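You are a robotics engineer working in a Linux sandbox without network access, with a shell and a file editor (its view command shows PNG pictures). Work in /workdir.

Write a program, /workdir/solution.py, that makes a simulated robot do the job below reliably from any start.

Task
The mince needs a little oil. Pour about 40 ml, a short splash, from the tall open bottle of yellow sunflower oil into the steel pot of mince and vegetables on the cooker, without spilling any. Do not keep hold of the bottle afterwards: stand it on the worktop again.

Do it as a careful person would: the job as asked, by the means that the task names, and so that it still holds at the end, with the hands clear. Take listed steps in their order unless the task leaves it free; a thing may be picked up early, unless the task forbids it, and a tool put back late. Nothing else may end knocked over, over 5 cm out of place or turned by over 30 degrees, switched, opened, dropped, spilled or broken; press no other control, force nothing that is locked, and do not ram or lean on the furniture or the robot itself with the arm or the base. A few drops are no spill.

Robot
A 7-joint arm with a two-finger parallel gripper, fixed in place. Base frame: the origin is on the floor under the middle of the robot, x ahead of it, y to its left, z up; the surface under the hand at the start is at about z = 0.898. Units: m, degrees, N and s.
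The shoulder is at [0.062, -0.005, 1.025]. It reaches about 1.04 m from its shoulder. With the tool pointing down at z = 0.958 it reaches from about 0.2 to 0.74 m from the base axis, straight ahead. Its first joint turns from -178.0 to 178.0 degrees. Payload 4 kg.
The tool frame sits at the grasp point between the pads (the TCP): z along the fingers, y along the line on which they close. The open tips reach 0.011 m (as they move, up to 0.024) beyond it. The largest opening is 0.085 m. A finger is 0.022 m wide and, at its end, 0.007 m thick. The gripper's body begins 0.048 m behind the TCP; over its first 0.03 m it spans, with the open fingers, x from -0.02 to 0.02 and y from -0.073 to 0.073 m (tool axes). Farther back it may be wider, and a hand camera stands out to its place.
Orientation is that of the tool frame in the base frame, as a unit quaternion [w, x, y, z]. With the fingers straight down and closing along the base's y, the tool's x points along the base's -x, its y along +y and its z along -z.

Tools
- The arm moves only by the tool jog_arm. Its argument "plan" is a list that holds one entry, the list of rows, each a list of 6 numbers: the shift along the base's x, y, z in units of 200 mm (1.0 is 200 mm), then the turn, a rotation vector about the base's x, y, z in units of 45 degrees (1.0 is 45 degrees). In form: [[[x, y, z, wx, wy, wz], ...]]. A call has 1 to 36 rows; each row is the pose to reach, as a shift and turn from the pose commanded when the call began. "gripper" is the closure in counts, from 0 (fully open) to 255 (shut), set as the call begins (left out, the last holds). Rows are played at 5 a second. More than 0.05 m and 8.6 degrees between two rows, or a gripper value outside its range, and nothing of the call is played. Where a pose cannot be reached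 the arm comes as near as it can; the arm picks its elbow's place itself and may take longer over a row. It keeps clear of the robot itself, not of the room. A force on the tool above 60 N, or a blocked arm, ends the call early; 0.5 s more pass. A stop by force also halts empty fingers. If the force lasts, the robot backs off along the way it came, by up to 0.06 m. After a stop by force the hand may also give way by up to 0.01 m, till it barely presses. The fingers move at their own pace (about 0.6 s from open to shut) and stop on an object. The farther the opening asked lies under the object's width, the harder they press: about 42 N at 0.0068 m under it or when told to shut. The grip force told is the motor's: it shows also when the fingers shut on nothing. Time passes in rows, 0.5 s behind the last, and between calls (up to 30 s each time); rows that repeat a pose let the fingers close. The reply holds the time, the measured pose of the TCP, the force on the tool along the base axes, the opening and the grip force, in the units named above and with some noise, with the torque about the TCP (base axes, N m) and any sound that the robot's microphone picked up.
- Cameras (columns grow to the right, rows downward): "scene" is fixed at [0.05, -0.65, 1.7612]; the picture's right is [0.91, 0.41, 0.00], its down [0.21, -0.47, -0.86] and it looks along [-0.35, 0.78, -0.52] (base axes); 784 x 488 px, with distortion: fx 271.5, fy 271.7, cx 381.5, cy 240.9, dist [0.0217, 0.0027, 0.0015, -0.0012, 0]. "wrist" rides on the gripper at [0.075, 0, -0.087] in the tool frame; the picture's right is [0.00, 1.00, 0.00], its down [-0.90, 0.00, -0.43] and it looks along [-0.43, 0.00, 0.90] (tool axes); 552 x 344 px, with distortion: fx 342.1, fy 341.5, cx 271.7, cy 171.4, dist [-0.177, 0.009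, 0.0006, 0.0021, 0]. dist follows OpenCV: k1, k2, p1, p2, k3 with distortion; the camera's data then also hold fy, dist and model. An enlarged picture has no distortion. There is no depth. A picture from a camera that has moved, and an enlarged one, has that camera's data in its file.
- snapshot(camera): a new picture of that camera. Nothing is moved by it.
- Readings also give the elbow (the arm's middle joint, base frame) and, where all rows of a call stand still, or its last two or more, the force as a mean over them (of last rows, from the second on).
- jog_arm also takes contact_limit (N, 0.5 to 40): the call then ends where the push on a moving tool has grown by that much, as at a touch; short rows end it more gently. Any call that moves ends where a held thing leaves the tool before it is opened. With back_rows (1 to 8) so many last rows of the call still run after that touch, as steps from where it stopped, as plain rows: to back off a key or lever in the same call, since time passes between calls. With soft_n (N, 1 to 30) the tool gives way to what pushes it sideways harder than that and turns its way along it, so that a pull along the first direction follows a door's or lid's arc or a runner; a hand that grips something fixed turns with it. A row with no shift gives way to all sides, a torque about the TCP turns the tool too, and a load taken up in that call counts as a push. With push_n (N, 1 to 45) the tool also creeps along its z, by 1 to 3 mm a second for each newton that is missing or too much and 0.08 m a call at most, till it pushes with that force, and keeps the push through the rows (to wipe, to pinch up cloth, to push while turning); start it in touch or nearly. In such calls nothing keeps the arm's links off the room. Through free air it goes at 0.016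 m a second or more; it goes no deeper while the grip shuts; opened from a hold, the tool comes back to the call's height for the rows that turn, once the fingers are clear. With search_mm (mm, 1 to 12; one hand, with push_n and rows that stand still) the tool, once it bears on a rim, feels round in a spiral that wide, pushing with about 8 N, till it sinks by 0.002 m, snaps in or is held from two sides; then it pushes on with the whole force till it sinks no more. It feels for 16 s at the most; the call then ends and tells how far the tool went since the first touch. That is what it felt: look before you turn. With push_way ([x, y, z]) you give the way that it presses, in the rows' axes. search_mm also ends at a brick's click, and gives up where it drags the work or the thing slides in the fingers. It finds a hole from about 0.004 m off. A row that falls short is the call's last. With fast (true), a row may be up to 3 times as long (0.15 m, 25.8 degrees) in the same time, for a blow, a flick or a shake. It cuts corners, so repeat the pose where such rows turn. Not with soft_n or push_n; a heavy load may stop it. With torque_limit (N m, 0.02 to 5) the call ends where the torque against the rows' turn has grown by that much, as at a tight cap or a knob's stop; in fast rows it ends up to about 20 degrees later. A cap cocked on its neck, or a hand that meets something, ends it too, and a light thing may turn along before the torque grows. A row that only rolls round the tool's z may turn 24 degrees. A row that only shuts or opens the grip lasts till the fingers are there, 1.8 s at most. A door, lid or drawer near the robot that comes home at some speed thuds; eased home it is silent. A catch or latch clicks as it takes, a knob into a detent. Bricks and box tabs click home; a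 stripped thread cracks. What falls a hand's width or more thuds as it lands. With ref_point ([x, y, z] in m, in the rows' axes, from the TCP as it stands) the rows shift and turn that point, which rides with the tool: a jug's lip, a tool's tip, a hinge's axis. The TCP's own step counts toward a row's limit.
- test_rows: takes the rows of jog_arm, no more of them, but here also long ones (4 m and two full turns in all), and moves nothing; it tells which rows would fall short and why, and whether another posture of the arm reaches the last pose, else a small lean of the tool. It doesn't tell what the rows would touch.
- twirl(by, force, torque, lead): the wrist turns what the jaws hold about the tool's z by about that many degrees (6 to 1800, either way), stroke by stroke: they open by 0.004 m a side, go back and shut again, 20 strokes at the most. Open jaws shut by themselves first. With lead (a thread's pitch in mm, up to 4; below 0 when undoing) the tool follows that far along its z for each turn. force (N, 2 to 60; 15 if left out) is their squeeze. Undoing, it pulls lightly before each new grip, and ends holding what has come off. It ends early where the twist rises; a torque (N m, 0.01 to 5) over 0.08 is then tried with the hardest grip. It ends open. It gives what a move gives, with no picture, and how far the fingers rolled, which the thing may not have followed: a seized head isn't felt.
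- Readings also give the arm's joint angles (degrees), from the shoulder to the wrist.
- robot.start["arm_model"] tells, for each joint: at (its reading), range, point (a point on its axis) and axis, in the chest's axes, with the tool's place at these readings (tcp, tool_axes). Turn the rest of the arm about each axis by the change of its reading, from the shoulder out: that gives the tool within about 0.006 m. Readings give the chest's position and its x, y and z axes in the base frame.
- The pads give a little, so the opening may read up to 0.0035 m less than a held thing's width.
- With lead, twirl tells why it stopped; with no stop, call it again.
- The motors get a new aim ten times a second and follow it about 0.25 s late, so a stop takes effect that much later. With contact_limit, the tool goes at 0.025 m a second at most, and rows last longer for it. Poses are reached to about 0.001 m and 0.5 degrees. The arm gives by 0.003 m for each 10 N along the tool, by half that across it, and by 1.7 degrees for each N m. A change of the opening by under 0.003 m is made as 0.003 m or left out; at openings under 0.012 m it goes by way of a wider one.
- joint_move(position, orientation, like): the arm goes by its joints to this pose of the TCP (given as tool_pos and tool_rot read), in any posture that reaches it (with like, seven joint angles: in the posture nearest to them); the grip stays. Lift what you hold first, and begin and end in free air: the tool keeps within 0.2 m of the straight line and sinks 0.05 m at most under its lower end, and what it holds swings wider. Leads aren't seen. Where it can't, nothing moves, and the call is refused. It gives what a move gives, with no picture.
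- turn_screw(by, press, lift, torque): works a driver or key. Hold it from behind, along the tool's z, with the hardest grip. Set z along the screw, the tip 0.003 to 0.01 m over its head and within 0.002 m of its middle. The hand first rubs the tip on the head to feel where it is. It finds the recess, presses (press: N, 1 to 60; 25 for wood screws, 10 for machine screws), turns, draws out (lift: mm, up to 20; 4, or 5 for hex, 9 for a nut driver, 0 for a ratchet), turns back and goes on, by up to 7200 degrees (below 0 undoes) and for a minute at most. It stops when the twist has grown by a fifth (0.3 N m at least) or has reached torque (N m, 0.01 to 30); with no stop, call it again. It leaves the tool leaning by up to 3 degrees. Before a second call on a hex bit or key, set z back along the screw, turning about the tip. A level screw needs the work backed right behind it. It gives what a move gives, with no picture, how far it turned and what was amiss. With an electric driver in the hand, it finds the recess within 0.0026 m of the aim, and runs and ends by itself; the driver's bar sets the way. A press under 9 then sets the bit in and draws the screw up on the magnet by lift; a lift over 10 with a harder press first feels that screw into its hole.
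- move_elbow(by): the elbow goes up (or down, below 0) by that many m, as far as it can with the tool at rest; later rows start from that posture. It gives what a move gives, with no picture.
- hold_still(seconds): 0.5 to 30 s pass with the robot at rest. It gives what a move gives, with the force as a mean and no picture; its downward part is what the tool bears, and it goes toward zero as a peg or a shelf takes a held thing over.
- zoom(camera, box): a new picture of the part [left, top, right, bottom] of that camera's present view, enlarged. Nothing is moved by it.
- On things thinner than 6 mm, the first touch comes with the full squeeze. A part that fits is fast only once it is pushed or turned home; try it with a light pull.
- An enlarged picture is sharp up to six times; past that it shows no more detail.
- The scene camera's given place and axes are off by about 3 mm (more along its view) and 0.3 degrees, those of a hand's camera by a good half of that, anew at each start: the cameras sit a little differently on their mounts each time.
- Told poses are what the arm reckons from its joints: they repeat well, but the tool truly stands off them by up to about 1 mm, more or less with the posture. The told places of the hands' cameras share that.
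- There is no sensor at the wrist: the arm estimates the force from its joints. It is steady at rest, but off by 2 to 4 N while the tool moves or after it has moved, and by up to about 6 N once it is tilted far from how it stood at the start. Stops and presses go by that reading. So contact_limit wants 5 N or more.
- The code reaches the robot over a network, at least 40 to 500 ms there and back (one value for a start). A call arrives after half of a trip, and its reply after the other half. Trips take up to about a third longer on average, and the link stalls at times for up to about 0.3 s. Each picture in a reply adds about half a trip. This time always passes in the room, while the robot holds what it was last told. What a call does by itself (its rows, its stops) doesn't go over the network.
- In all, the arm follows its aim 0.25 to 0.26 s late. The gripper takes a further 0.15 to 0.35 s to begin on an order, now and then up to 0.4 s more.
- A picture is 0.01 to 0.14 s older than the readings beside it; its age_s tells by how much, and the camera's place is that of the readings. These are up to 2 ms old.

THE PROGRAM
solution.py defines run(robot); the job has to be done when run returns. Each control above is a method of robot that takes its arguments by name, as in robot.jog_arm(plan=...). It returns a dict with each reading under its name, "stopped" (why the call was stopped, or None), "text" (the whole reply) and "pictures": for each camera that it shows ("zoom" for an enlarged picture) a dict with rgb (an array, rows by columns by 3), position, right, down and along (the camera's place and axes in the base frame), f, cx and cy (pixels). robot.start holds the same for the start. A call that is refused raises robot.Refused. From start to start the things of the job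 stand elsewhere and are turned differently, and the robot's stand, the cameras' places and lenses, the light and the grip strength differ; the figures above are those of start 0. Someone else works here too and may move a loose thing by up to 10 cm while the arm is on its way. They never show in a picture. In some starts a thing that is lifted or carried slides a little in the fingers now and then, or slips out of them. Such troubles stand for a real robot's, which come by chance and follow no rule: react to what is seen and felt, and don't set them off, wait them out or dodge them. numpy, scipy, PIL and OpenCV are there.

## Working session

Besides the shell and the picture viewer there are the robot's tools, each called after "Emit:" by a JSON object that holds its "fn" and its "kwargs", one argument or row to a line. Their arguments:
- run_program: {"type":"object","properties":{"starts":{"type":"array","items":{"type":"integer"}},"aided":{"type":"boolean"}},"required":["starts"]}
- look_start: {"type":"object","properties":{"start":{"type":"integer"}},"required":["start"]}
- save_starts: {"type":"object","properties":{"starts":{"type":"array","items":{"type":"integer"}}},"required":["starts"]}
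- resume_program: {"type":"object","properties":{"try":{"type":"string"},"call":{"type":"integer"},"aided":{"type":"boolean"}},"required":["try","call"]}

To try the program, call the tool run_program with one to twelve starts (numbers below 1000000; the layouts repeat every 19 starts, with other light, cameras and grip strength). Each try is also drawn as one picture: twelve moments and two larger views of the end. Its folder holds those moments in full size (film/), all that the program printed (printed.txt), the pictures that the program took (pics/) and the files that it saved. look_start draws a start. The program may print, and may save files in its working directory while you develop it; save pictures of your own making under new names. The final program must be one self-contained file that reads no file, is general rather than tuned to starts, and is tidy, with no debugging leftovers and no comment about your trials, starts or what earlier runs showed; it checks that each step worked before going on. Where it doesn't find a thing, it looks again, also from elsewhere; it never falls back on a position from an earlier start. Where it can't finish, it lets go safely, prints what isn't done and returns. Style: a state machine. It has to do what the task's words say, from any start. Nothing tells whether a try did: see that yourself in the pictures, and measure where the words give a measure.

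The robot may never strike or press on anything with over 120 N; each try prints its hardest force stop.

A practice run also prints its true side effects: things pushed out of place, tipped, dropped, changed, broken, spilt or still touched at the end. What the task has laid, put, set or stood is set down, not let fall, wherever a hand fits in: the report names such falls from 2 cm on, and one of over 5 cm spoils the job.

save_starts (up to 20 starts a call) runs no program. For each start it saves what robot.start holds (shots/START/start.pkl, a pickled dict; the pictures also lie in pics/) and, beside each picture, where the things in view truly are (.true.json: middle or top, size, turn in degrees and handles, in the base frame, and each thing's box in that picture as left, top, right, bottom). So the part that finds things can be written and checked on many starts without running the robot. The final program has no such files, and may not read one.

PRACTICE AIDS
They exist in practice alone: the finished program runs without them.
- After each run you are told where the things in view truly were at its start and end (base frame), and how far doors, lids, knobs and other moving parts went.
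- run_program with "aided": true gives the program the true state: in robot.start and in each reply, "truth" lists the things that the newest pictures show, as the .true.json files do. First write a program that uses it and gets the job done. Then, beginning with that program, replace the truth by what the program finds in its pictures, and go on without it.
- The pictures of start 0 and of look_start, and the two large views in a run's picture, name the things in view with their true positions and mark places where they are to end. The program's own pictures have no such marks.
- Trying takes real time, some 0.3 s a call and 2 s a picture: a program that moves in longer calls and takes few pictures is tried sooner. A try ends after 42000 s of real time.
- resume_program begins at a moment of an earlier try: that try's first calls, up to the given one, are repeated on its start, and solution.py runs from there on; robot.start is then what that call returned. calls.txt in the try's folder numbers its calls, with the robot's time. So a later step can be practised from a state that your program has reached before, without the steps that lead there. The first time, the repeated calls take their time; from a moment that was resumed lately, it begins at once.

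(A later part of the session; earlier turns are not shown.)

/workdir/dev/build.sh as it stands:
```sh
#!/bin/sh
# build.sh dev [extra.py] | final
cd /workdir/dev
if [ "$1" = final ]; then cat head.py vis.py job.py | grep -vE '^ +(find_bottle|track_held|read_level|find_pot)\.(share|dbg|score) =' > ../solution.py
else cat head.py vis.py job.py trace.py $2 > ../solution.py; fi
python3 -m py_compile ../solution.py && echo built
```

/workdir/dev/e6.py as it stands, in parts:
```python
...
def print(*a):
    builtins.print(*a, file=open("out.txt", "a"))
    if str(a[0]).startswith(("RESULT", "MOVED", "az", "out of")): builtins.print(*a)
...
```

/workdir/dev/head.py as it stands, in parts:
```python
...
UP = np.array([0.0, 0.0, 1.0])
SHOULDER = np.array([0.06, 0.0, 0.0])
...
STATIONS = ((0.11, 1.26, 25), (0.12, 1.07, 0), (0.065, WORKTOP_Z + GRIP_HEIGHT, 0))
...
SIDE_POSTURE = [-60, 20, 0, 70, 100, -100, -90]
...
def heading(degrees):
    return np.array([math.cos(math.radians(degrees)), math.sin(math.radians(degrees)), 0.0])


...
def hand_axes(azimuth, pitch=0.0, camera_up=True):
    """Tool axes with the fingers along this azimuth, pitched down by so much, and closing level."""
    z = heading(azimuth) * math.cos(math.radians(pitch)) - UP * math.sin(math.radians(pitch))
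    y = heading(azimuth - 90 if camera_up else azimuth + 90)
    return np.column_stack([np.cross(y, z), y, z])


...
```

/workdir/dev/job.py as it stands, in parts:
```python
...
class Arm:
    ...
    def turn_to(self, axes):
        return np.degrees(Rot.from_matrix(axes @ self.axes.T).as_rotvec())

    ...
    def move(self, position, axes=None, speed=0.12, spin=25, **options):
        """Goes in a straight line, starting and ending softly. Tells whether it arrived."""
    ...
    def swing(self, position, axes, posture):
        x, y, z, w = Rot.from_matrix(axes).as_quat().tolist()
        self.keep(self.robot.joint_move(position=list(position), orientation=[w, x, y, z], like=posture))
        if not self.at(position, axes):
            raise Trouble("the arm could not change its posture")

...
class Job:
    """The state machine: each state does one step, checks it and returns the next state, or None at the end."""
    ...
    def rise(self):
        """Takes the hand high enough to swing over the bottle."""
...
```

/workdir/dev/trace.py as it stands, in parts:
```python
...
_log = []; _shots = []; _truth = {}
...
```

```bash
cd /workdir/runs; cat 009_start0/out.txt; cut -c1-200 009_start13/out.txt
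```

```text
  t 0.0 [0.3858, 0.2018, 1.2551] w 0.0853 0.0 q [24.3, 13.8, -11.2, 51.9, 2.9, 114.5, 146.0]   ([0.511, -0.051, 1.056], -2.0, 0)
    find_pot ([0.616, 0.513, 1.038], 0.66)
== survey t 0.0
  t 2.6 [0.3061, 0.1523, 1.3498] w 0.0853 0.1 q [19.4, -6.4, -8.8, 56.4, -2.1, 111.8, 150.7]   ([0.511, -0.051, 1.056], -2.0, 0)
== withdraw t 2.6
  t 0.0 [0.2175, 0.3064, 1.2544] w 0.0851 0.0 q [68.5, 7.4, 7.5, 59.8, -1.0, 112.9, 118.5]   ([0.566, -0.03, 1.056], 162.0, 0)
    find_pot ([0.644, 0.559, 1.038], 0.95)
== survey t 0.0
  t 3.5 [0.1929, 0.2579, 1.3504] w 0.0851 0.0 q [92.4, -7.7, 21.9, 57.0, 5.3, 112.2, 112.4]   ([0.566, -0.03, 1.056], 162.0, 0)
  t 6.9 [0.2293, 0.0615, 1.3605] w 0.0851 0.0 q [37.1, -19.8, -3.8, 64.1, 15.2, 117.0, 148.5]   ([0.566, -0.03, 1.056], 162.0, 0)
    find_bottle (([0.5577, -0.0309, 0.9197], 159.9), {'share': (np.float64(0.35), 0.68)})
    find_bottle (([0.5609, -0.0294, 0.9178], 161.7), {'share': (np.float64(0.62), 0.82)})
  t 22.0 [0.4996, -0.1499, 1.3695] w 0.0851 0.0 q [-52.1, 8.5, 6.8, 75.0, 108.7, -95.7, -94.9]   ([0.566, -0.03, 1.056], 162.0, 0)
== approach t 22.0
  t 25.2 [0.5271, -0.1335, 1.2598] w 0.0851 0.0 q [-50.2, 34.7, -7.8, 52.2, 120.2, -114.7, -81.7]   ([0.566, -0.03, 1.056], 162.0, 0)
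    find_bottle (([0.5673, -0.0275, 0.9195], 161.9), {'share': (np.float64(0.4), 0.81)})
  t 29.5 [0.5298, -0.1422, 1.0702] w 0.0851 0.0 q [-56.9, 54.4, -14.3, 76.9, 119.0, -105.8, -48.8]   ([0.566, -0.03, 1.056], 162.0, 0)
    find_bottle (([0.5678, -0.0277, 0.9195], 161.8), {'share': (np.float64(0.82), 0.97)})
  t 31.8 [0.5477, -0.0892, 1.0207] w 0.0851 0.0 q [-52.8, 57.0, -14.6, 84.5, 117.7, -98.0, -40.6]   ([0.566, -0.03, 1.056], 162.0, 0)
    find_bottle (([0.568, -0.0282, 0.9198], 161.8), {'share': (np.float64(0.8), 0.96)})
    finger_midline 1.05
== grasp t 31.8
  t 33.5 [0.5483, -0.0853, 1.0194] w 0.0851 0.1 q [-52.6, 56.8, -14.7, 85.0, 117.7, -97.4, -39.6]   ([0.566, -0.03, 1.056], 162.0, 0)
  t 37.4 [0.5668, -0.0277, 1.0203] w 0.0851 0.0 q [-48.5, 55.1, -17.4, 90.4, 114.5, -90.6, -38.1]   ([0.566, -0.03, 1.056], 162.0, 0)
    track_held (('h 100.5', [1.3, -0.1], [0.23, -0.3], 'yaw -0.1', np.float64(1.0)), [0.85, 0.99])
  t 40.1 [0.5665, -0.0277, 1.0207] w 0.0744 9.1 q [-48.6, 55.0, -17.4, 90.6, 114.5, -90.6, -38.0]   ([0.566, -0.029, 1.057], 162.0, 0)
    track_held (('h 100.3', [1.0, -0.3], [0.22, 0.08], 'yaw -0.6', np.float64(0.931)), [0.84, 0.99])
== lift t 40.1
  t 42.2 [0.5667, -0.0278, 1.0403] w 0.0744 9.2 q [-48.8, 52.9, -17.7, 90.5, 113.9, -91.3, -40.0]   ([0.566, -0.029, 1.076], 162.0, 0)
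    track_held (('h 100.6', [0.8, 0.2], [0.28, 0.12], 'yaw -0.5', np.float64(0.933)), [0.84, 0.99])
  t 45.3 [0.5669, -0.0275, 1.17] w 0.0744 8.9 q [-49.7, 40.7, -19.4, 85.9, 109.6, -96.4, -55.7]   ([0.566, -0.029, 1.206], 162.0, 0)
    track_held (('h 100.8', [0.9, 0.2], [0.31, -0.01], 'yaw -0.5', np.float64(0.936)), [0.76, 0.88])
== carry t 45.3
  t 49.6 [0.7038, 0.1343, 1.2199] w 0.0744 9.0 q [-29.2, 35.3, -22.9, 86.0, 91.1, -65.6, -58.9]   ([0.703, 0.132, 1.251], 150.0, 0)
    track_held (('h 106.0', [1.3, -0.1], [0.08, -0.39], 'yaw -1.1', np.float64(0.938)), [0.69, 0.86])
    find_pot ([0.644, 0.561, 1.038], 0.86)
  t 55.3 [0.7943, 0.421, 1.1701] w 0.0744 9.2 q [10.9, 44.3, -20.2, 78.8, 34.9, -31.5, -15.8]   ([0.793, 0.419, 1.201], 134.0, 0)
== measure t 55.3
    track_held (('h 106.3', [1.3, 0.3], [0.09, -0.47], 'yaw -1.1', np.float64(0.94)), [0.69, 0.82])
  t 57.1 [0.7936, 0.4216, 1.1695] w 0.0744 8.9 q [10.9, 44.3, -20.3, 79.1, 34.4, -31.9, -15.7]   ([0.792, 0.419, 1.2], 134.0, 1)
  t 58.3 [0.7935, 0.4218, 1.1697] w 0.0744 8.8 q [11.0, 44.3, -20.2, 79.1, 34.3, -32.0, -15.7]   ([0.792, 0.42, 1.201], 134.0, 1)
    track_held (('h 106.5', [1.2, -0.1], [0.17, -0.38], 'yaw -1.0', np.float64(0.941)), [0.71, 0.82])
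    read_level (95.26, 0.2)
  t 60.6 [0.7941, 0.42, 1.1703] w 0.0744 9.0 q [8.4, 43.0, -25.0, 75.9, 43.9, -20.6, -23.0]   ([0.795, 0.421, 1.201], 135.0, 6)
  t 61.9 [0.7939, 0.4203, 1.1702] w 0.0744 8.8 q [8.5, 43.0, -24.9, 75.9, 43.8, -20.7, -23.0]   ([0.795, 0.421, 1.201], 135.0, 6)
    track_held (('h 107.2', [0.8, -0.3], [0.1, -0.47], 'yaw -1.1', np.float64(0.943)), [0.7, 0.83])
    read_level (95.84, 0.2)
== pour t 61.9
  t 70.0 [0.7921, 0.4227, 1.1218] w 0.0747 9.5 q [29.1, 46.3, 12.4, 82.4, 32.9, -46.8, 50.6]   ([0.769, 0.443, 1.125], 142.0, 84)
  t 71.2 [0.7923, 0.4224, 1.1219] w 0.0747 9.8 q [29.0, 46.3, 12.4, 82.4, 32.9, -46.8, 50.5]   ([0.77, 0.442, 1.126], 142.0, 84)
    find_pot ([0.638, 0.563, 1.038], 0.75)
  t 75.8 [0.7925, 0.422, 1.1223] w 0.0747 10.1 q [28.9, 46.1, 12.3, 82.3, 33.3, -46.4, 50.3]   ([0.77, 0.442, 1.126], 145.0, 84)
  t 83.3 [0.7932, 0.4223, 1.1696] w 0.0744 9.4 q [11.8, 44.1, -18.8, 79.1, 34.6, -32.3, -16.6]   ([0.791, 0.42, 1.2], 135.0, 1)
== measure t 83.3
    track_held (('h 106.8', [0.9, 0.4], [0.08, -0.63], 'yaw -1.2', np.float64(0.943)), [0.67, 0.82])
  t 85.0 [0.7932, 0.4224, 1.1695] w 0.0744 8.8 q [11.8, 44.1, -18.8, 79.1, 34.6, -32.3, -16.6]   ([0.791, 0.421, 1.2], 135.0, 1)
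  t 86.3 [0.7932, 0.4224, 1.1695] w 0.0744 8.4 q [11.8, 44.1, -18.8, 79.1, 34.6, -32.3, -16.6]   ([0.791, 0.421, 1.2], 135.0, 1)
    track_held (('h 106.7', [0.9, 0.3], [0.12, -0.58], 'yaw -1.0', np.float64(0.944)), [0.67, 0.82])
    read_level (89.51, 0.23)
  t 88.6 [0.7935, 0.4219, 1.1712] w 0.0744 8.6 q [9.0, 42.8, -24.2, 75.7, 44.8, -20.7, -24.6]   ([0.794, 0.422, 1.202], 135.0, 6)
  t 89.8 [0.7934, 0.4222, 1.1705] w 0.0744 8.4 q [9.0, 42.9, -24.1, 75.7, 44.8, -20.8, -24.6]   ([0.794, 0.423, 1.202], 135.0, 6)
    track_held (('h 106.5', [0.9, 0.5], [0.11, -0.7], 'yaw -1.0', np.float64(0.944)), [0.68, 0.8])
    read_level (88.93, 0.21)
  SPLASH {'before': 0.09554730767855753, 'low': 84.22299300218864, 'peak': 90.71571024402714, 'after': 0.08922249370254984, 'closure': 45, 'err': -0.264059716517707} poured 32.88903267523999
== pour t 89.8
  t 97.8 [0.794, 0.4216, 1.1223] w 0.0747 9.4 q [29.7, 46.6, 13.8, 82.3, 32.6, -47.5, 50.7]   ([0.771, 0.442, 1.125], 140.0, 85)
  t 99.1 [0.7941, 0.4217, 1.122] w 0.0747 9.4 q [29.7, 46.6, 13.7, 82.3, 32.6, -47.5, 50.5]   ([0.771, 0.442, 1.125], 140.0, 85)
    find_pot ([0.637, 0.564, 1.038], 0.76)
  t 103.6 [0.7941, 0.4214, 1.1221] w 0.0747 9.5 q [29.5, 46.5, 13.6, 82.2, 33.0, -47.3, 50.4]   ([0.771, 0.441, 1.125], 142.0, 85)
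  t 111.2 [0.7927, 0.4223, 1.1699] w 0.0744 8.6 q [12.2, 43.9, -17.8, 79.1, 35.1, -32.8, -17.7]   ([0.791, 0.42, 1.201], 135.0, 1)
== measure t 111.2
    track_held (('h 106.6', [1.3, 0.3], [0.21, -0.85], 'yaw -1.1', np.float64(0.944)), [0.68, 0.83])
  t 112.9 [0.7939, 0.4225, 1.1698] w 0.0744 9.3 q [12.2, 44.1, -17.9, 78.9, 35.2, -32.6, -17.8]   ([0.792, 0.421, 1.201], 135.0, 1)
  t 114.1 [0.7938, 0.4225, 1.17] w 0.0744 9.2 q [12.2, 44.1, -17.9, 78.9, 35.2, -32.6, -17.8]   ([0.792, 0.421, 1.201], 135.0, 1)
    track_held (('h 106.8', [1.3, 0.7], [0.17, -0.89], 'yaw -1.0', np.float64(0.945)), [0.67, 0.82])
    read_level (87.42, 0.23)
  t 116.4 [0.7952, 0.4219, 1.1709] w 0.0744 8.9 q [10.2, 42.7, -22.1, 75.7, 43.9, -21.4, -24.8]   ([0.796, 0.422, 1.202], 135.0, 5)
  t 117.6 [0.795, 0.4223, 1.1704] w 0.0744 8.9 q [10.2, 42.7, -22.1, 75.7, 43.9, -21.4, -24.8]   ([0.796, 0.423, 1.201], 135.0, 5)
    track_held (('h 106.6', [1.2, 0.5], [0.15, -0.75], 'yaw -1.1', np.float64(0.945)), [0.68, 0.79])
    read_level (87.19, 0.21)
  SPLASH {'before': 0.08922249370254984, 'low': 84.79011468120913, 'peak': 89.85062584055923, 'after': 0.087301434175595, 'closure': 45, 'err': -0.04631167527810476} poured 42.878542215405176
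== put_back t 117.6
  t 125.8 [0.5654, -0.0285, 1.1702] w 0.0744 8.9 q [-50.7, 40.5, -21.0, 85.5, 111.0, -95.5, -56.6]   ([0.565, -0.03, 1.201], 163.0, 0)
    track_held (('h 106.4', [0.9, 0.5], [0.25, -0.87], 'yaw -1.0', np.float64(0.944)), [0.76, 0.91])
  t 128.7 [0.5661, -0.0279, 1.0763] w 0.0744 8.6 q [-49.4, 48.7, -18.8, 89.7, 113.8, -92.0, -45.2]   ([0.566, -0.03, 1.107], 163.0, 1)
    track_held (('h 106.5', [0.9, 0.4], [0.13, -0.97], 'yaw -1.1', np.float64(0.944)), [0.81, 0.95])
  t 132.6 [0.5664, -0.0287, 1.0392] w 0.0744 9.0 q [-49.2, 52.5, -18.1, 90.9, 114.3, -90.4, -40.1]   ([0.566, -0.031, 1.07], 162.0, 0)
  t 135.1 [0.5665, -0.0283, 1.026] w 0.0744 9.1 q [-49.5, 54.2, -18.9, 90.4, 115.5, -89.5, -39.5] stopped in row 7: the force on the tool changed by as much as was asked; the commanded pose now lies o
    track_held (('h 106.5', [0.9, 0.4], [0.2, -1.36], 'yaw -1.0', np.float64(0.944)), [0.82, 0.95])
== release t 135.1
  t 137.7 [0.5666, -0.0283, 1.0261] w 0.0851 0.0 q [-49.5, 54.2, -18.9, 90.4, 115.5, -89.6, -39.5]   ([0.566, -0.03, 1.056], 163.0, 0)
  t 142.3 [0.5286, -0.1416, 1.0277] w 0.0851 0.1 q [-57.5, 57.9, -15.0, 78.2, 121.6, -102.6, -44.4]   ([0.566, -0.03, 1.056], 163.0, 0)
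    find_bottle (([0.5676, -0.028, 0.9198], 162.8), {'share': (np.float64(0.88), 0.99)})
  t 146.7 [0.529, -0.1421, 1.2602] w 0.0851 0.1 q [-52.3, 36.3, -12.3, 49.6, 122.7, -114.3, -83.7]   ([0.566, -0.03, 1.056], 163.0, 0)
```

View /workdir/runs/009_start13/film.png

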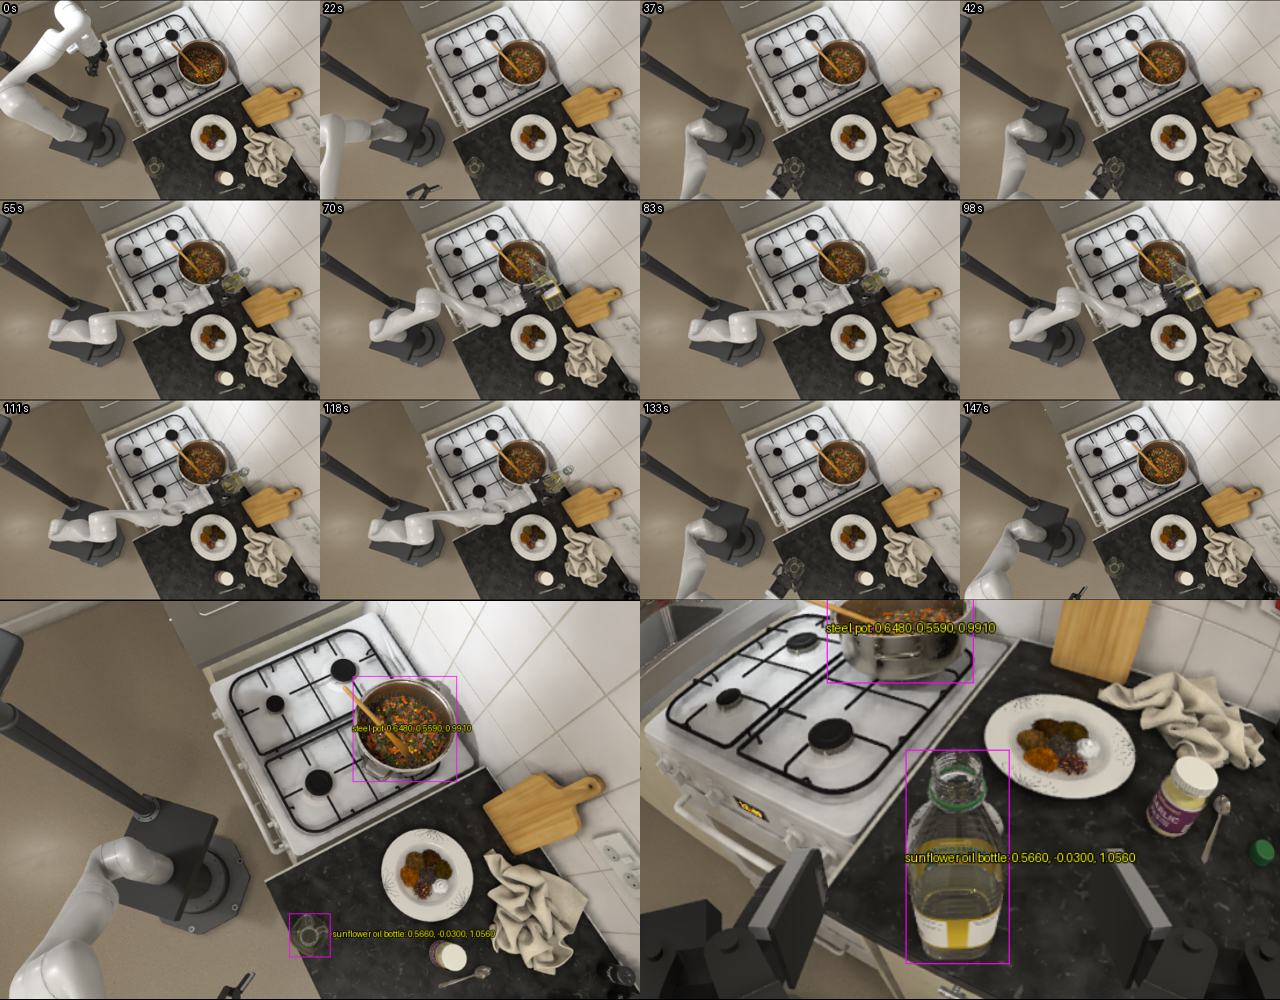

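```bash
cd /workdir/dev; cat > x1.py <<'EOF'

def run(robot):
    import json
    job = Job(robot); a = job.arm
    job.rise()
    def sw(pos, R, like):
        t = _log[-1]["t"]
        try: a.swing(np.array(pos), R, like); print("ok %.1f" % (_log[-1]["t"] - t), end="; "); return True
        except Exception as e: print("REF", end="; "); return False
    for azimuth, pitch in ((0, 67), (35, 62), (-20, 62), (10, 78), (0, 67)):
        position = SHOULDER + heading(azimuth + 15) * 0.2 + UP * 1.37
        print("move", azimuth, a.move(position, hand_axes(azimuth, pitch, False)), _log[-1]["q"])
        sw([0.5, -0.15, 1.37], hand_axes(35, 20), SIDE_POSTURE)
        sw([0.4, 0.05, 1.37], hand_axes(0, 70, False), [10, 10, 0, 50, 0, 100, 160]); print()
    sw([0.5, -0.15, 1.37], hand_axes(35, 20), SIDE_POSTURE)
    out = []
    for r, azb in ((.33, 15), (.36, 10), (.41, 0), (.46, -15), (.52, -5), (.58, -15), (.65, -15), (.72, -15), (.78, -15)):
        line = ""
        for d in range(0, 101, 5):
            az = azb + d; c = SHOULDER + heading(azb) * r; rows = []
            for back, z, pitch in (*STATIONS, (0, 1.02, 0), (0, 1.17, 0)):
                p = c - heading(az) * back + UP * z
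                rows.append([*((p - a.position) / .2), *(a.turn_to(hand_axes(az, pitch)) / 45)])
            t = robot.test_rows(plan=[rows]); out.append((r, d, {k: v for k, v in t.items() if k != "pictures"}))
    json.dump(out, open("scan.json", "w"))
EOF
./build.sh dev x1.py
```

```text
built
```

Emit:
{"fn": "run_program", "kwargs": {
  "starts": [0],
  "aided": true
}}

```text
start 0: the program ran to its end; ended at 184 s after 206 calls; force stops 0; side effects: none; picture: runs/010_start0/film.png
truly, at the start (base frame, m): sunflower oil bottle middle [0.511, -0.051, 1.056], turned -2.0 degrees; steel pot middle [0.613, 0.524, 0.991], turned -105.0 degrees; medium burner cap middle [0.432, 0.335, 0.919], turned -45.0 degrees; pan support middle [0.521, 0.419, 0.918], turned -45.0 degrees; back right burner knob middle [0.331, 0.197, 0.828], turned to 0.0 degrees (shut 0.0, open 170.0); front right burner knob middle [0.384, 0.144, 0.828], turned to 0.0 degrees (shut 0.0, open 170.0); wooden spoon middle [0.564, 0.509, 1.013], turned -20.0 degrees
truly, at the end (base frame, m): sunflower oil bottle middle [0.511, -0.051, 1.056], turned -2.0 degrees; steel pot middle [0.613, 0.524, 0.991], turned -105.0 degrees
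truly, parts that move: back right burner knob turns from 0 (shut) to 170 (open) degrees: 0 at the start, 0 to 0 on the way, 0 at the end; front right burner knob turns from 0 (shut) to 170 (open) degrees: 0 at the start, 0 to 0 on the way, 0 at the end
move 0 True [22.9, -17.5, -3.6, 60.6, 9.9, 115.8, 159.1]
ok 13.5; ok 14.1; 
move 35 True [42.3, -21.5, -9.4, 64.5, 5.0, 110.0, 165.6]
ok 14.6; ok 17.3; 
move -20 True [13.5, -21.0, -2.8, 65.0, 16.1, 112.0, 153.1]
ok 15.6; ok 14.6; 
move 10 False [-18.1, -3.7, -28.8, 48.7, 0.7, 117.4, 173.3]
ok 26.1; ok 14.4; 
move 0 True [16.0, -17.7, -6.1, 60.6, 7.5, 115.4, 162.2]
REF; REF; 
ok 18.1;
```

```bash
cd /workdir/dev; cat build.sh; cat head.py; cat job.py; cat trace.py
```

```text
#!/bin/sh
# build.sh dev [extra.py] | final
cd /workdir/dev
if [ "$1" = final ]; then cat head.py vis.py job.py | grep -vE '^ +(find_bottle|track_held|read_level|find_pot)\.(share|dbg|score) =' > ../solution.py
else cat head.py vis.py job.py trace.py $2 > ../solution.py; fi
python3 -m py_compile ../solution.py && echo built
"""Pours about 40 ml of sunflower oil into the pot of mince and stands the bottle on the worktop again.

The bottle is found by fitting a model of its label to the hand camera's pictures, the pot by its rim. The oil's level,
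read inside the label while the bottle is held upright, sets the tilt of the splash and tells how much has gone out.
"""
import math

import cv2
import numpy as np
from scipy.ndimage import map_coordinates, uniform_filter1d
from scipy.optimize import brentq, least_squares
from scipy.spatial.transform import Rotation as Rot

UP = np.array([0.0, 0.0, 1.0])
SHOULDER = np.array([0.06, 0.0, 0.0])
WORKTOP_Z = 0.92
WORK_AREA, WORK_REACH = (0.55, 0.0), 0.42
COOKER_AREA, COOKER_REACH = (0.5, 0.45), 0.45

RIM_Z = 1.038
POT_RADIUS = 0.125

# The bottle: a rounded square. Heights count from its foot, angles from the front of its label.
BOTTLE_HEIGHT = 0.273
HALF_WIDTH = 0.0405
SQUARENESS = 3.2
LABEL_LOW, LABEL_TOP = 0.058, 0.1363
PANEL_LOW, PANEL_TOP = 0.0636, 0.1317
PANEL_FROM, PANEL_TO = 60.5, 167.0
PRINTED = ((-45, 45, 0.111, 0.133), (-17, 17, 0.094, 0.112), (18, 46, 0.077, 0.098), (-180, 180, 0.130, 0.133))
GRIPPED_SQUEEZE = 0.927
ML_PER_M = 5200.0

# How far a fit may stray from its guess: shift (m), turn (degrees) and squeeze.
STANDING = np.array([0.02, 0.02, 0.001, 0.15, 0.15, 15, 0])
HELD = np.array([0.005, 0.003, 0.005, 5, 3, 1, 0.004])

GRIP_HEIGHT = 0.10
HIGHEST_GRIP = 0.128
FLAT_CLOSURE, CORNER_CLOSURE = 45, 35
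CARRY_Z, POUR_Z, CLEAR_Z = 1.17, 1.122, 1.35

# Stops on the way to the bottle: distance before its axis, height and downward pitch of the hand.
STATIONS = ((0.11, 1.26, 25), (0.12, 1.07, 0), (0.065, WORKTOP_Z + GRIP_HEIGHT, 0))
SURVEY_POSTURE = [25, -20, 0, 90, 0, 95, 155]
SIDE_POSTURE = [-60, 20, 0, 70, 100, -100, -90]

WANTED_ML, ENOUGH_ML, FIRST_AIM_ML = 40.0, 36.0, 38.0
SPLASH_SHAPE = np.array([0.1, 0.35, 0.65, 0.9] + [1.0] * 9 + [0.85, 0.5, 0.15, 0.0])
ROW_TIME = 0.2


def turn(axis, degrees):
    return Rot.from_rotvec(np.asarray(axis) * math.radians(degrees)).as_matrix()


def heading(degrees):
    return np.array([math.cos(math.radians(degrees)), math.sin(math.radians(degrees)), 0.0])


def bearing(vector):
    return math.degrees(math.atan2(vector[1], vector[0]))


def wrap(degrees, period=360):
    return (degrees + period / 2) % period - period / 2


def hand_axes(azimuth, pitch=0.0, camera_up=True):
    """Tool axes with the fingers along this azimuth, pitched down by so much, and closing level."""
    z = heading(azimuth) * math.cos(math.radians(pitch)) - UP * math.sin(math.radians(pitch))
    y = heading(azimuth - 90 if camera_up else azimuth + 90)
    return np.column_stack([np.cross(y, z), y, z])


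def grid(centre, reach, step, height=WORKTOP_Z):
    offsets = np.arange(-reach, reach + step / 2, step)
    x, y = np.meshgrid(centre[0] + offsets, centre[1] + offsets)
    return np.column_stack([x.ravel(), y.ravel(), np.full(x.size, height)])


def kept_level(tilt):
    """The upright level of the oil that just stays in the bottle at this tilt."""
    return 0.10616 - 0.0100 * (tilt - 87) + 0.00019 * (tilt - 87) ** 2


def level_after(level, low, peak):
    """The level that is left after a splash that goes from the tilt low to the tilt peak and back."""
    step = ROW_TIME / 4
    rows = np.r_[0.0, SPLASH_SHAPE]
    for share in np.interp(np.arange(0, len(rows), 0.25), np.arange(len(rows)), rows):
        level -= 1.3 * max(level - kept_level(low + share * (peak - low)), 0.0) ** 1.5 * step
    return level


def onset_tilt(level):
    return brentq(lambda tilt: kept_level(tilt) - level, 70, 105)


def peak_tilt(level, low, wanted_level):
    return brentq(lambda peak: level_after(level, low, peak) - wanted_level, low, 105)


class Trouble(Exception):
    """A step that did not work and that trying on will not mend."""


class Arm:
    """The robot's controls, keeping its latest readings."""

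    def __init__(self, robot):
        self.robot = robot
        self.keep(robot.start)

    def keep(self, reply):
        w, x, y, z = reply["tool_rot"]
        self.position = np.array(reply["tool_pos"], float)
        self.axes = Rot.from_quat([x, y, z, w]).as_matrix()
        self.width, self.grip_force = reply["width"], reply["grasp_force"]
        self.stopped = reply.get("stopped")

    def play(self, shifts, turns, **options):
        rows = np.hstack([np.asarray(shifts) / 0.2, np.asarray(turns) / 45])
        self.keep(self.robot.jog_arm(plan=[rows.tolist()], **options))

    def turn_to(self, axes):
        return np.degrees(Rot.from_matrix(axes @ self.axes.T).as_rotvec())

    def at(self, position, axes):
        return np.linalg.norm(position - self.position) < 0.006 and np.linalg.norm(self.turn_to(axes)) < 2.5

    def move(self, position, axes=None, speed=0.12, spin=25, **options):
        """Goes in a straight line, starting and ending softly. Tells whether it arrived."""
        axes = self.axes if axes is None else axes
        shift, rotation = position - self.position, self.turn_to(axes)
        seconds = math.pi / 2 * max(np.linalg.norm(shift) / speed, np.linalg.norm(rotation) / spin)
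        count = int(np.clip(math.ceil(seconds / ROW_TIME), 2, 36))
        shares = (1 - np.cos(np.linspace(0, math.pi, count + 1)[1:, None])) / 2
        self.play(shares * shift, shares * rotation, **options)
        return not self.stopped and self.at(position, axes)

    def swing(self, position, axes, posture):
        x, y, z, w = Rot.from_matrix(axes).as_quat().tolist()
        self.keep(self.robot.joint_move(position=list(position), orientation=[w, x, y, z], like=posture))
        if not self.at(position, axes):
            raise Trouble("the arm could not change its posture")

    def grip(self, closure):
        self.play(np.zeros((5, 3)), np.zeros((5, 3)), gripper=closure)

    def rest(self, seconds=0.5):
        self.keep(self.robot.hold_still(seconds=seconds))

    def look(self, camera, box=None):
        if box is None:
            return self.robot.snapshot(camera=camera)["pictures"][camera]
        return self.robot.zoom(camera=camera, box=[int(edge) for edge in box])["pictures"]["zoom"]

    def in_tool_frame(self, data):
        return Picture(data, self.position, self.axes)


class Job:
    """The state machine: each state does one step, checks it and returns the next state, or None at the end."""

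    def __init__(self, robot):
        self.arm = Arm(robot)
        self.pot = find_pot(Picture(robot.start["pictures"]["scene"]), COOKER_AREA, COOKER_REACH)
        self.bottle = None
        self.held = None
        self.home = None
        self.closure = None
        self.midline = 0.0
        self.side_posture = False
        self.first_level = None
        self.poured = 0.0
        self.splashes = 0
        self.last_splash = None
        self.tilt_error = 0.0
        self.finished_pouring = False
        self.standing = True
        self.problems = []
        self.visits = {}

    def run(self):
        state = self.survey
        while state is not None:
            try:
                self.visits[state] = self.visits.get(state, 0) + 1
                if self.visits[state] > 8:
                    raise Trouble(f"the step '{state.__name__}' kept failing")
                state = state()
            except (Trouble, self.arm.robot.Refused) as trouble:
                self.problems.append(str(trouble))
                state = self.give_up()
        self.report()

    def give_up(self):
        """Ends the pouring and chooses the safest way to get the hand clear."""
        self.finished_pouring = True
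        self.visits.clear()
        if len(self.problems) > 3:
            return None
        if self.held is None:
            return self.withdraw
        return self.put_back if len(self.problems) < 3 else self.release

    def report(self):
        if self.poured < 0.75 * WANTED_ML:
            self.problems.append(f"only about {self.poured:.0f} ml of oil are in the pot")
        if self.poured > 1.25 * WANTED_ML:
            self.problems.append(f"about {self.poured:.0f} ml of oil went into the pot, which is too much")
        if not self.standing:
            self.problems.append("the bottle was not seen standing on the worktop")
        if self.problems:
            print("Not done: " + "; ".join(self.problems) + ".")
        else:
            print(f"Poured about {self.poured:.0f} ml; the bottle stands on the worktop.")

    # States

    def survey(self):
        """Looks over the worktop from above, from further places if need be, for the bottle and the pot."""
        self.rise()
        self.bottle = None
        for azimuth, pitch in ((0, 67), (35, 62), (-20, 62), (10, 78)):
            position = SHOULDER + heading(azimuth + 20) * 0.18 + UP * 1.36
            self.arm.swing(position, hand_axes(azimuth, pitch, camera_up=False), SURVEY_POSTURE)
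            self.side_posture = False
            self.bottle = self.bottle or self.search_bottle("wrist")
            if self.pot is None:
                self.pot = self.search_pot(COOKER_AREA, COOKER_REACH)
            if self.bottle and self.pot is not None:
                break
        self.bottle = self.bottle or self.search_bottle("scene")
        self.standing = self.bottle is not None
        if self.bottle is None or self.pot is None:
            raise Trouble("the pot was not found" if self.bottle else "no standing bottle was found")
        if self.finished_pouring:
            return None
        self.arm.swing(np.array([0.5, -0.15, 1.37]), hand_axes(35, 20), SIDE_POSTURE)
        self.side_posture = True
        return self.approach

    def approach(self):
        """Comes down in front of the bottle, looking at every stop whether it is still where it was."""
        azimuth = self.grip_azimuth()
        for back, height, pitch in STATIONS:
            if not self.arm.move(self.beside_bottle(azimuth, back, height), hand_axes(azimuth, pitch)):
                raise Trouble("the way to the bottle is blocked or out of reach")
            data = self.arm.look("wrist")
            before, self.bottle = self.bottle, find_bottle(Picture(data), self.bottle.foot, 0.15)
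            if self.bottle is None:
                return self.survey
            turned = wrap(self.bottle.yaw - azimuth, 45)
            if np.linalg.norm(self.bottle.foot - before.foot) > 0.015 or abs(turned) > 6:
                self.back_off()
                return self.approach
            azimuth += turned
        self.midline = finger_midline(self.arm.in_tool_frame(data))
        return self.grasp

    def grasp(self):
        """Lines the fingers up, slides them round the label and closes them gently on the thin plastic."""
        azimuth = bearing(self.arm.axes[:, 2])
        azimuth += wrap(self.bottle.yaw - azimuth, 45)
        axes = hand_axes(azimuth)
        for back, speed in ((0.06, 0.04), (0.0, 0.03)):
            if not self.arm.move(self.beside_bottle(azimuth, back, WORKTOP_Z + GRIP_HEIGHT), axes, speed):
                return self.survey
        expected = Pose((self.bottle.foot - self.arm.position) @ self.arm.axes, self.arm.axes.T @ self.bottle.axes)
        between = self.track(expected)
        if between is None:
            return self.survey
        ahead = between.place(UP * GRIP_HEIGHT)[2]
        if ahead > 0.006:
            self.arm.move(self.arm.position + self.arm.axes[:, 2] * ahead, speed=0.03)
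        self.closure = FLAT_CLOSURE if abs(wrap(self.bottle.yaw - azimuth, 90)) < 22.5 else CORNER_CLOSURE
        self.arm.grip(self.closure)
        self.held = self.track(Pose(between.foot, between.axes, GRIPPED_SQUEEZE)) if self.gripping() else None
        if self.held is None:
            self.arm.grip(0)
            return self.survey
        self.home = (self.arm.position, self.arm.axes, self.held)
        return self.lift

    def lift(self):
        self.standing = False
        for height, speed in ((self.arm.position[2] + 0.02, 0.04), (CARRY_Z, 0.12)):
            self.carry_to(np.r_[self.arm.position[:2], height], self.home[1], speed)
            mend = self.check_hold()
            if mend:
                return mend
        return self.carry

    def carry(self):
        """Stops where the hand camera sees the pot past the bottle, then goes on to the pot's side."""
        for aside in (0, 12, -12):
            azimuth = bearing(self.pot - SHOULDER) + 15
            position = self.pot - heading(azimuth + 33) * 0.5 + heading(azimuth) * 0.087
            self.carry_to(np.r_[position[:2], 1.22], hand_axes(azimuth + aside))
            mend = self.check_hold()
            if mend:
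                return mend
            seen = self.search_pot(self.pot, 0.15)
            if seen is not None:
                self.pot = seen
                break
        self.carry_to(*self.pour_pose(0, CARRY_Z))
        return self.measure

    def measure(self):
        """Reads the oil's level beside the pot and decides whether more has to go in."""
        mend = self.check_hold()
        if mend:
            return mend
        level = self.oil_level()
        if level is None:
            raise Trouble("the oil's level could not be read")
        if self.first_level is None:
            self.first_level = level
        self.poured = (self.first_level - level) * ML_PER_M
        if self.last_splash:
            before, low, peak = self.last_splash
            self.tilt_error = peak_tilt(before, low, min(level, before - 0.0003)) - peak
            self.last_splash = None
        self.finished_pouring = self.poured >= ENOUGH_ML or self.splashes >= 4
        return self.put_back if self.finished_pouring else self.pour

    def pour(self):
        """Tilts the mouth over the pot to just short of flowing, gives one timed splash and rights the bottle."""
        level = self.first_level - self.poured / ML_PER_M
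        dose = (WANTED_ML if self.splashes else FIRST_AIM_ML) - self.poured
        self.carry_to(*self.pour_pose(onset_tilt(level) - 4, POUR_Z), spin=20)
        self.arm.rest()
        seen = find_pot(Picture(self.arm.look("scene")), self.pot, 0.15)
        if seen is not None and np.linalg.norm(seen - self.pot) > 0.04:
            self.carry_to(*self.pour_pose(0, CARRY_Z), spin=20)
            self.pot = seen
            return self.carry
        if not self.gripping():
            return self.release
        low = self.tilt()
        peak = peak_tilt(level, low, level - dose / ML_PER_M) - self.tilt_error
        axis = -heading(bearing(self.pot - SHOULDER))
        self.arm.play(np.zeros((len(SPLASH_SHAPE), 3)), np.outer(SPLASH_SHAPE * (peak - low), axis))
        self.splashes += 1
        self.poured += dose
        self.last_splash = None if self.arm.stopped else (level, low, peak)
        self.carry_to(*self.pour_pose(0, CARRY_Z), spin=20)
        return self.measure

    def put_back(self):
        """Carries the bottle to where it stood and lowers it, upright, until the worktop bears it."""
        if self.tilt() > 20:
            self.carry_to(*self.pour_pose(0, CARRY_Z), spin=20)
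        position, axes = self.home_pose()
        if np.linalg.norm((position - self.arm.position)[:2]) > 0.03:
            self.carry_to(np.r_[position[:2], CARRY_Z], axes)
        for gap in (0.05, 0.012):
            self.held = self.track(self.held) or self.held
            position, axes = self.home_pose()
            if self.gripping() and self.arm.position[2] > position[2] + gap:
                self.carry_to(position + UP * gap, axes, speed=2 * gap)
        for _ in range(4):
            if not self.gripping():
                return self.release
            position, axes = self.home_pose()
            self.arm.move(position - UP * 0.004, axes, speed=0.02, contact_limit=7)
            self.held = self.track(self.held) or self.held
            if self.arm.position[2] < self.home_pose()[0][2] + 0.002:
                return self.release
        raise Trouble("the bottle did not come down on the worktop")

    def release(self):
        """Opens the fingers, draws them back and looks whether the bottle stands."""
        self.arm.grip(0)
        if self.arm.width < 0.083:
            self.arm.grip(0)
        self.held = None
        self.arm.move(self.arm.position - self.arm.axes[:, 2] * 0.12, speed=0.05)
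        self.bottle = find_bottle(Picture(self.arm.look("wrist")), self.bottle.foot, 0.15)
        self.standing = self.bottle is not None
        if not self.standing:
            return self.survey
        self.back_off()
        return None if self.finished_pouring else self.approach

    def withdraw(self):
        if self.side_posture:
            self.back_off()
        return None

    # Looking

    def search_bottle(self, camera):
        """Searches the camera's whole view, then its parts enlarged."""
        picture = Picture(self.arm.look(camera))
        size = np.array([picture.width, picture.height])
        found = find_bottle(picture, WORK_AREA, WORK_REACH)
        corners = [size * (x, y) for y in (0, 0.25, 0.5) for x in (0.25, 0, 0.5)]
        if found:
            corners.insert(0, np.clip(picture.project(found.foot + UP * GRIP_HEIGHT) - size / 4, 0, size / 2))
        for corner in corners:
            found = find_bottle(Picture(self.arm.look(camera, [*corner, *(corner + size / 2)])), WORK_AREA, WORK_REACH)
            if found:
                return found
        return None

    def search_pot(self, centre, reach):
        data = self.arm.look("wrist")
        hidden = None if self.held is None else bottle_mask(self.arm.in_tool_frame(data), self.held)
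        found = find_pot(Picture(data), centre, reach, hidden)
        return find_pot(Picture(self.arm.look("scene")), centre, reach) if found is None else found

    def track(self, expected):
        level = 0.11 if self.first_level is None else self.first_level
        return track_held(self.arm.in_tool_frame(self.arm.look("wrist")), expected, level)

    def oil_level(self):
        """The level on which two readings agree; the bottle leans a little differently for each."""
        position, axes = self.pour_pose(0, CARRY_Z)
        readings = []
        for pitch in (0, 6, 12, -6, 3, 9):
            self.carry_to(position, axes @ turn((0, 1, 0), -pitch), spin=10)
            self.arm.rest()
            picture = self.arm.in_tool_frame(self.arm.look("wrist"))
            pose = track_held(picture, self.held, 0.11)
            if pose is None:
                continue
            self.held = pose
            level = read_level(picture, pose, self.arm.axes[2])
            if level is None:
                continue
            for earlier in readings:
                if abs(level - earlier) < 0.0007:
                    return (level + earlier) / 2
            readings.append(level)
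        return None

    def gripping(self):
        return self.arm.grip_force > 4 and self.arm.width > 0.0865 - 0.000335 * self.closure

    def check_hold(self):
        """None while the bottle sits well between the fingers, else the state that mends it."""
        if not self.gripping():
            return self.release
        pose = self.track(self.held) or self.track(self.held)
        if pose is None:
            return self.put_back
        self.held = pose
        if pose.local(np.zeros(3))[2] > HIGHEST_GRIP or abs(pose.axes[2, 2]) > 0.15:
            return self.put_back
        return None

    # Poses and moves

    def grip_azimuth(self):
        """A direction within the arm's reach that meets the bottle square on if it can, else on a corner."""
        offset = (self.bottle.foot - SHOULDER)[:2]
        radii = (0.36, 0.46, 0.58, 0.72, 0.8)
        least = np.interp(np.linalg.norm(offset), radii, (42, 37, 20, 15, 12))
        most = np.interp(np.linalg.norm(offset), radii, (82, 82, 76, 66, 56))
        best = bearing(offset) + (least + most) / 2
        square = wrap(self.bottle.yaw - best, 90)
        return best + (square if abs(square) <= (most - least) / 2 else wrap(square, 45))

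    def beside_bottle(self, azimuth, back, height):
        position = self.bottle.foot - heading(azimuth) * back - heading(azimuth - 90) * self.midline
        return np.r_[position[:2], height]

    def pour_pose(self, tilt, height):
        """The hand to the pot's right, rolled by tilt, placed so that the lying bottle's mouth is over the pot."""
        azimuth = bearing(self.pot - SHOULDER)
        mouth = self.held.place(UP * BOTTLE_HEIGHT)
        position = (self.pot + heading(azimuth - 90) * max(mouth[0] + 0.037, 0.2)
                    + heading(azimuth) * (0.01 - np.clip(mouth[2], -0.02, 0.02)))
        return np.r_[position[:2], height], turn(heading(azimuth), -tilt) @ hand_axes(azimuth)

    def home_pose(self):
        """The hand's pose that stands the bottle, as it now sits in the fingers, where it was taken."""
        position, axes, held = self.home
        pitch = math.degrees(math.asin(self.held.axes[2, 2]) - math.asin(held.axes[2, 2]))
        levelled = axes @ turn((0, 1, 0), pitch)
        return position + axes @ held.foot - levelled @ self.held.foot, levelled

    def tilt(self):
        lean = self.held.axes[2, 2]
        return math.degrees(math.acos(min(1.0, self.arm.axes[2] @ [math.sqrt(1 - lean ** 2), 0, lean])))

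    def carry_to(self, position, axes, speed=0.12, spin=25):
        for _ in range(2):
            if self.arm.move(position, axes, speed, spin) or not self.gripping():
                return
        raise Trouble("the arm was stopped on its way with the bottle")

    def back_off(self):
        """From in front of the bottle, goes straight back and then up above its top."""
        azimuth = bearing(self.arm.axes[:, 2])
        _, height, pitch = STATIONS[0]
        if self.arm.position[2] > height - 0.01:
            return
        if self.bottle is None:
            back = 0.1 if self.arm.position[2] < 1.05 else 0.0
        else:
            back = np.clip(0.11 - (self.bottle.foot - self.arm.position) @ heading(azimuth), 0, 0.12)
        if back > 0.005:
            self.arm.move(self.arm.position - heading(azimuth) * back, speed=0.06)
        self.arm.move(np.r_[self.arm.position[:2], height], hand_axes(azimuth, pitch))

    def rise(self):
        """Takes the hand high enough to swing over the bottle."""
        if self.side_posture:
            self.back_off()
            self.arm.move(np.r_[self.arm.position[:2], CLEAR_Z])
        elif self.arm.position[2] < CLEAR_Z - 0.02:
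            azimuth = bearing(self.arm.position - SHOULDER)
            self.arm.move(SHOULDER + heading(azimuth) * 0.29 + UP * CLEAR_Z,
                          turn(heading(azimuth + 90), -18) @ self.arm.axes)
        if self.arm.position[2] < CLEAR_Z - 0.05:
            raise Trouble("the hand could not rise clear of the bottle")


def run(robot):
    Job(robot).run()


# ---- development tracing ----
import json as _json, builtins as _b
_log = []; _shots = []; _truth = {}
def _note(*a): _b.print(*a, file=open("out.txt", "a"))
def _wrap_state(name):
    f = getattr(Job, name)
    def g(self):
        _note("==", name, "t", _log[-1]["t"] if _log else 0); return f(self)
    g.__name__ = name; setattr(Job, name, g)
for _n in ("survey", "approach", "grasp", "lift", "carry", "measure", "pour", "put_back", "release", "withdraw"): _wrap_state(_n)
_keep = Arm.keep
def _keep2(self, r):
    _keep(self, r)
    for t in r.get("truth", []): _truth[t["name"]] = t
    b = _truth.get("sunflower oil bottle")
    _log.append(dict(t=r["time_s"], pos=r["tool_pos"], rot=r["tool_rot"], w=r["width"], g=r["grasp_force"], f=r.get("mean force"), q=r["joint angles"], b=b))
    _note("  t %.1f" % r["time_s"], r["tool_pos"], "w", r["width"], r["grasp_force"], "q", r["joint angles"], r.get("stopped") or "", [(k, r[k]) for k in r if k.startswith("out of") or "sound" in k or "hear" in k] or "", (b["centre"], b["yaw"], b["tilt"]) if b else "")
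Arm.keep = _keep2
def _traced(name, show):
    f = globals()[name]
    def g(*a, **k):
        r = f(*a, **k); _note("   ", name, show(f, a, r)); return r
    globals()[name] = g
    return f
def _share(name):
    f = globals()[name]; return f.__dict__
_traced("find_bottle", lambda f, a, r: (None if r is None else (r.foot.round(4).tolist(), round(r.yaw + 90, 1)), _share("find_bottle")))
_traced("track_held", lambda f, a, r: (None if r is None else ("h %.1f" % (1e3 * r.local(np.zeros(3))[2]), (1e3 * r.place(UP * .1)).round(1)[1:].tolist(), np.degrees(r.axes[1:, 2]).round(2).tolist(), "yaw %.1f" % wrap(math.degrees(math.atan2(r.axes[1, 0], r.axes[2, 0])), 45), round(r.squeeze, 3)), np.round(_share("track_held")["share"], 2).tolist()))
_traced("read_level", lambda f, a, r: (None if r is None else round(r * 1e3, 2), round(float(_share("read_level")["dbg"][1].max()), 2)))
_traced("find_pot", lambda f, a, r: (None if r is None else r.round(3).tolist(), round(float(_share("find_pot")["score"]), 2)))
_traced("finger_midline", lambda f, a, r: round(r * 1e3, 2))
_splashes = []
_measure = Job.measure
def _measure2(self):
    ls = self.last_splash; nxt = _measure(self)
    if ls and not self.last_splash:
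        _splashes.append(dict(before=ls[0], low=ls[1], peak=ls[2], after=self.first_level - self.poured / ML_PER_M, closure=self.closure, err=self.tilt_error))
        _note("  SPLASH", _splashes[-1], "poured", self.poured); _json.dump(_splashes, open("splashes.json", "w"))
    return nxt
_measure2.__name__ = "measure"; Job.measure = _measure2
_run = run
def run(robot):
    try: _run(robot)
    finally:
        _json.dump(_log, open("log.json", "w"))
        print("t %.0f" % _log[-1]["t"], [(round(s["before"] * 1e3, 1), round((s["before"] - s["after"]) * ML_PER_M, 1), round(s["err"], 2), s["closure"]) for s in _splashes])
```

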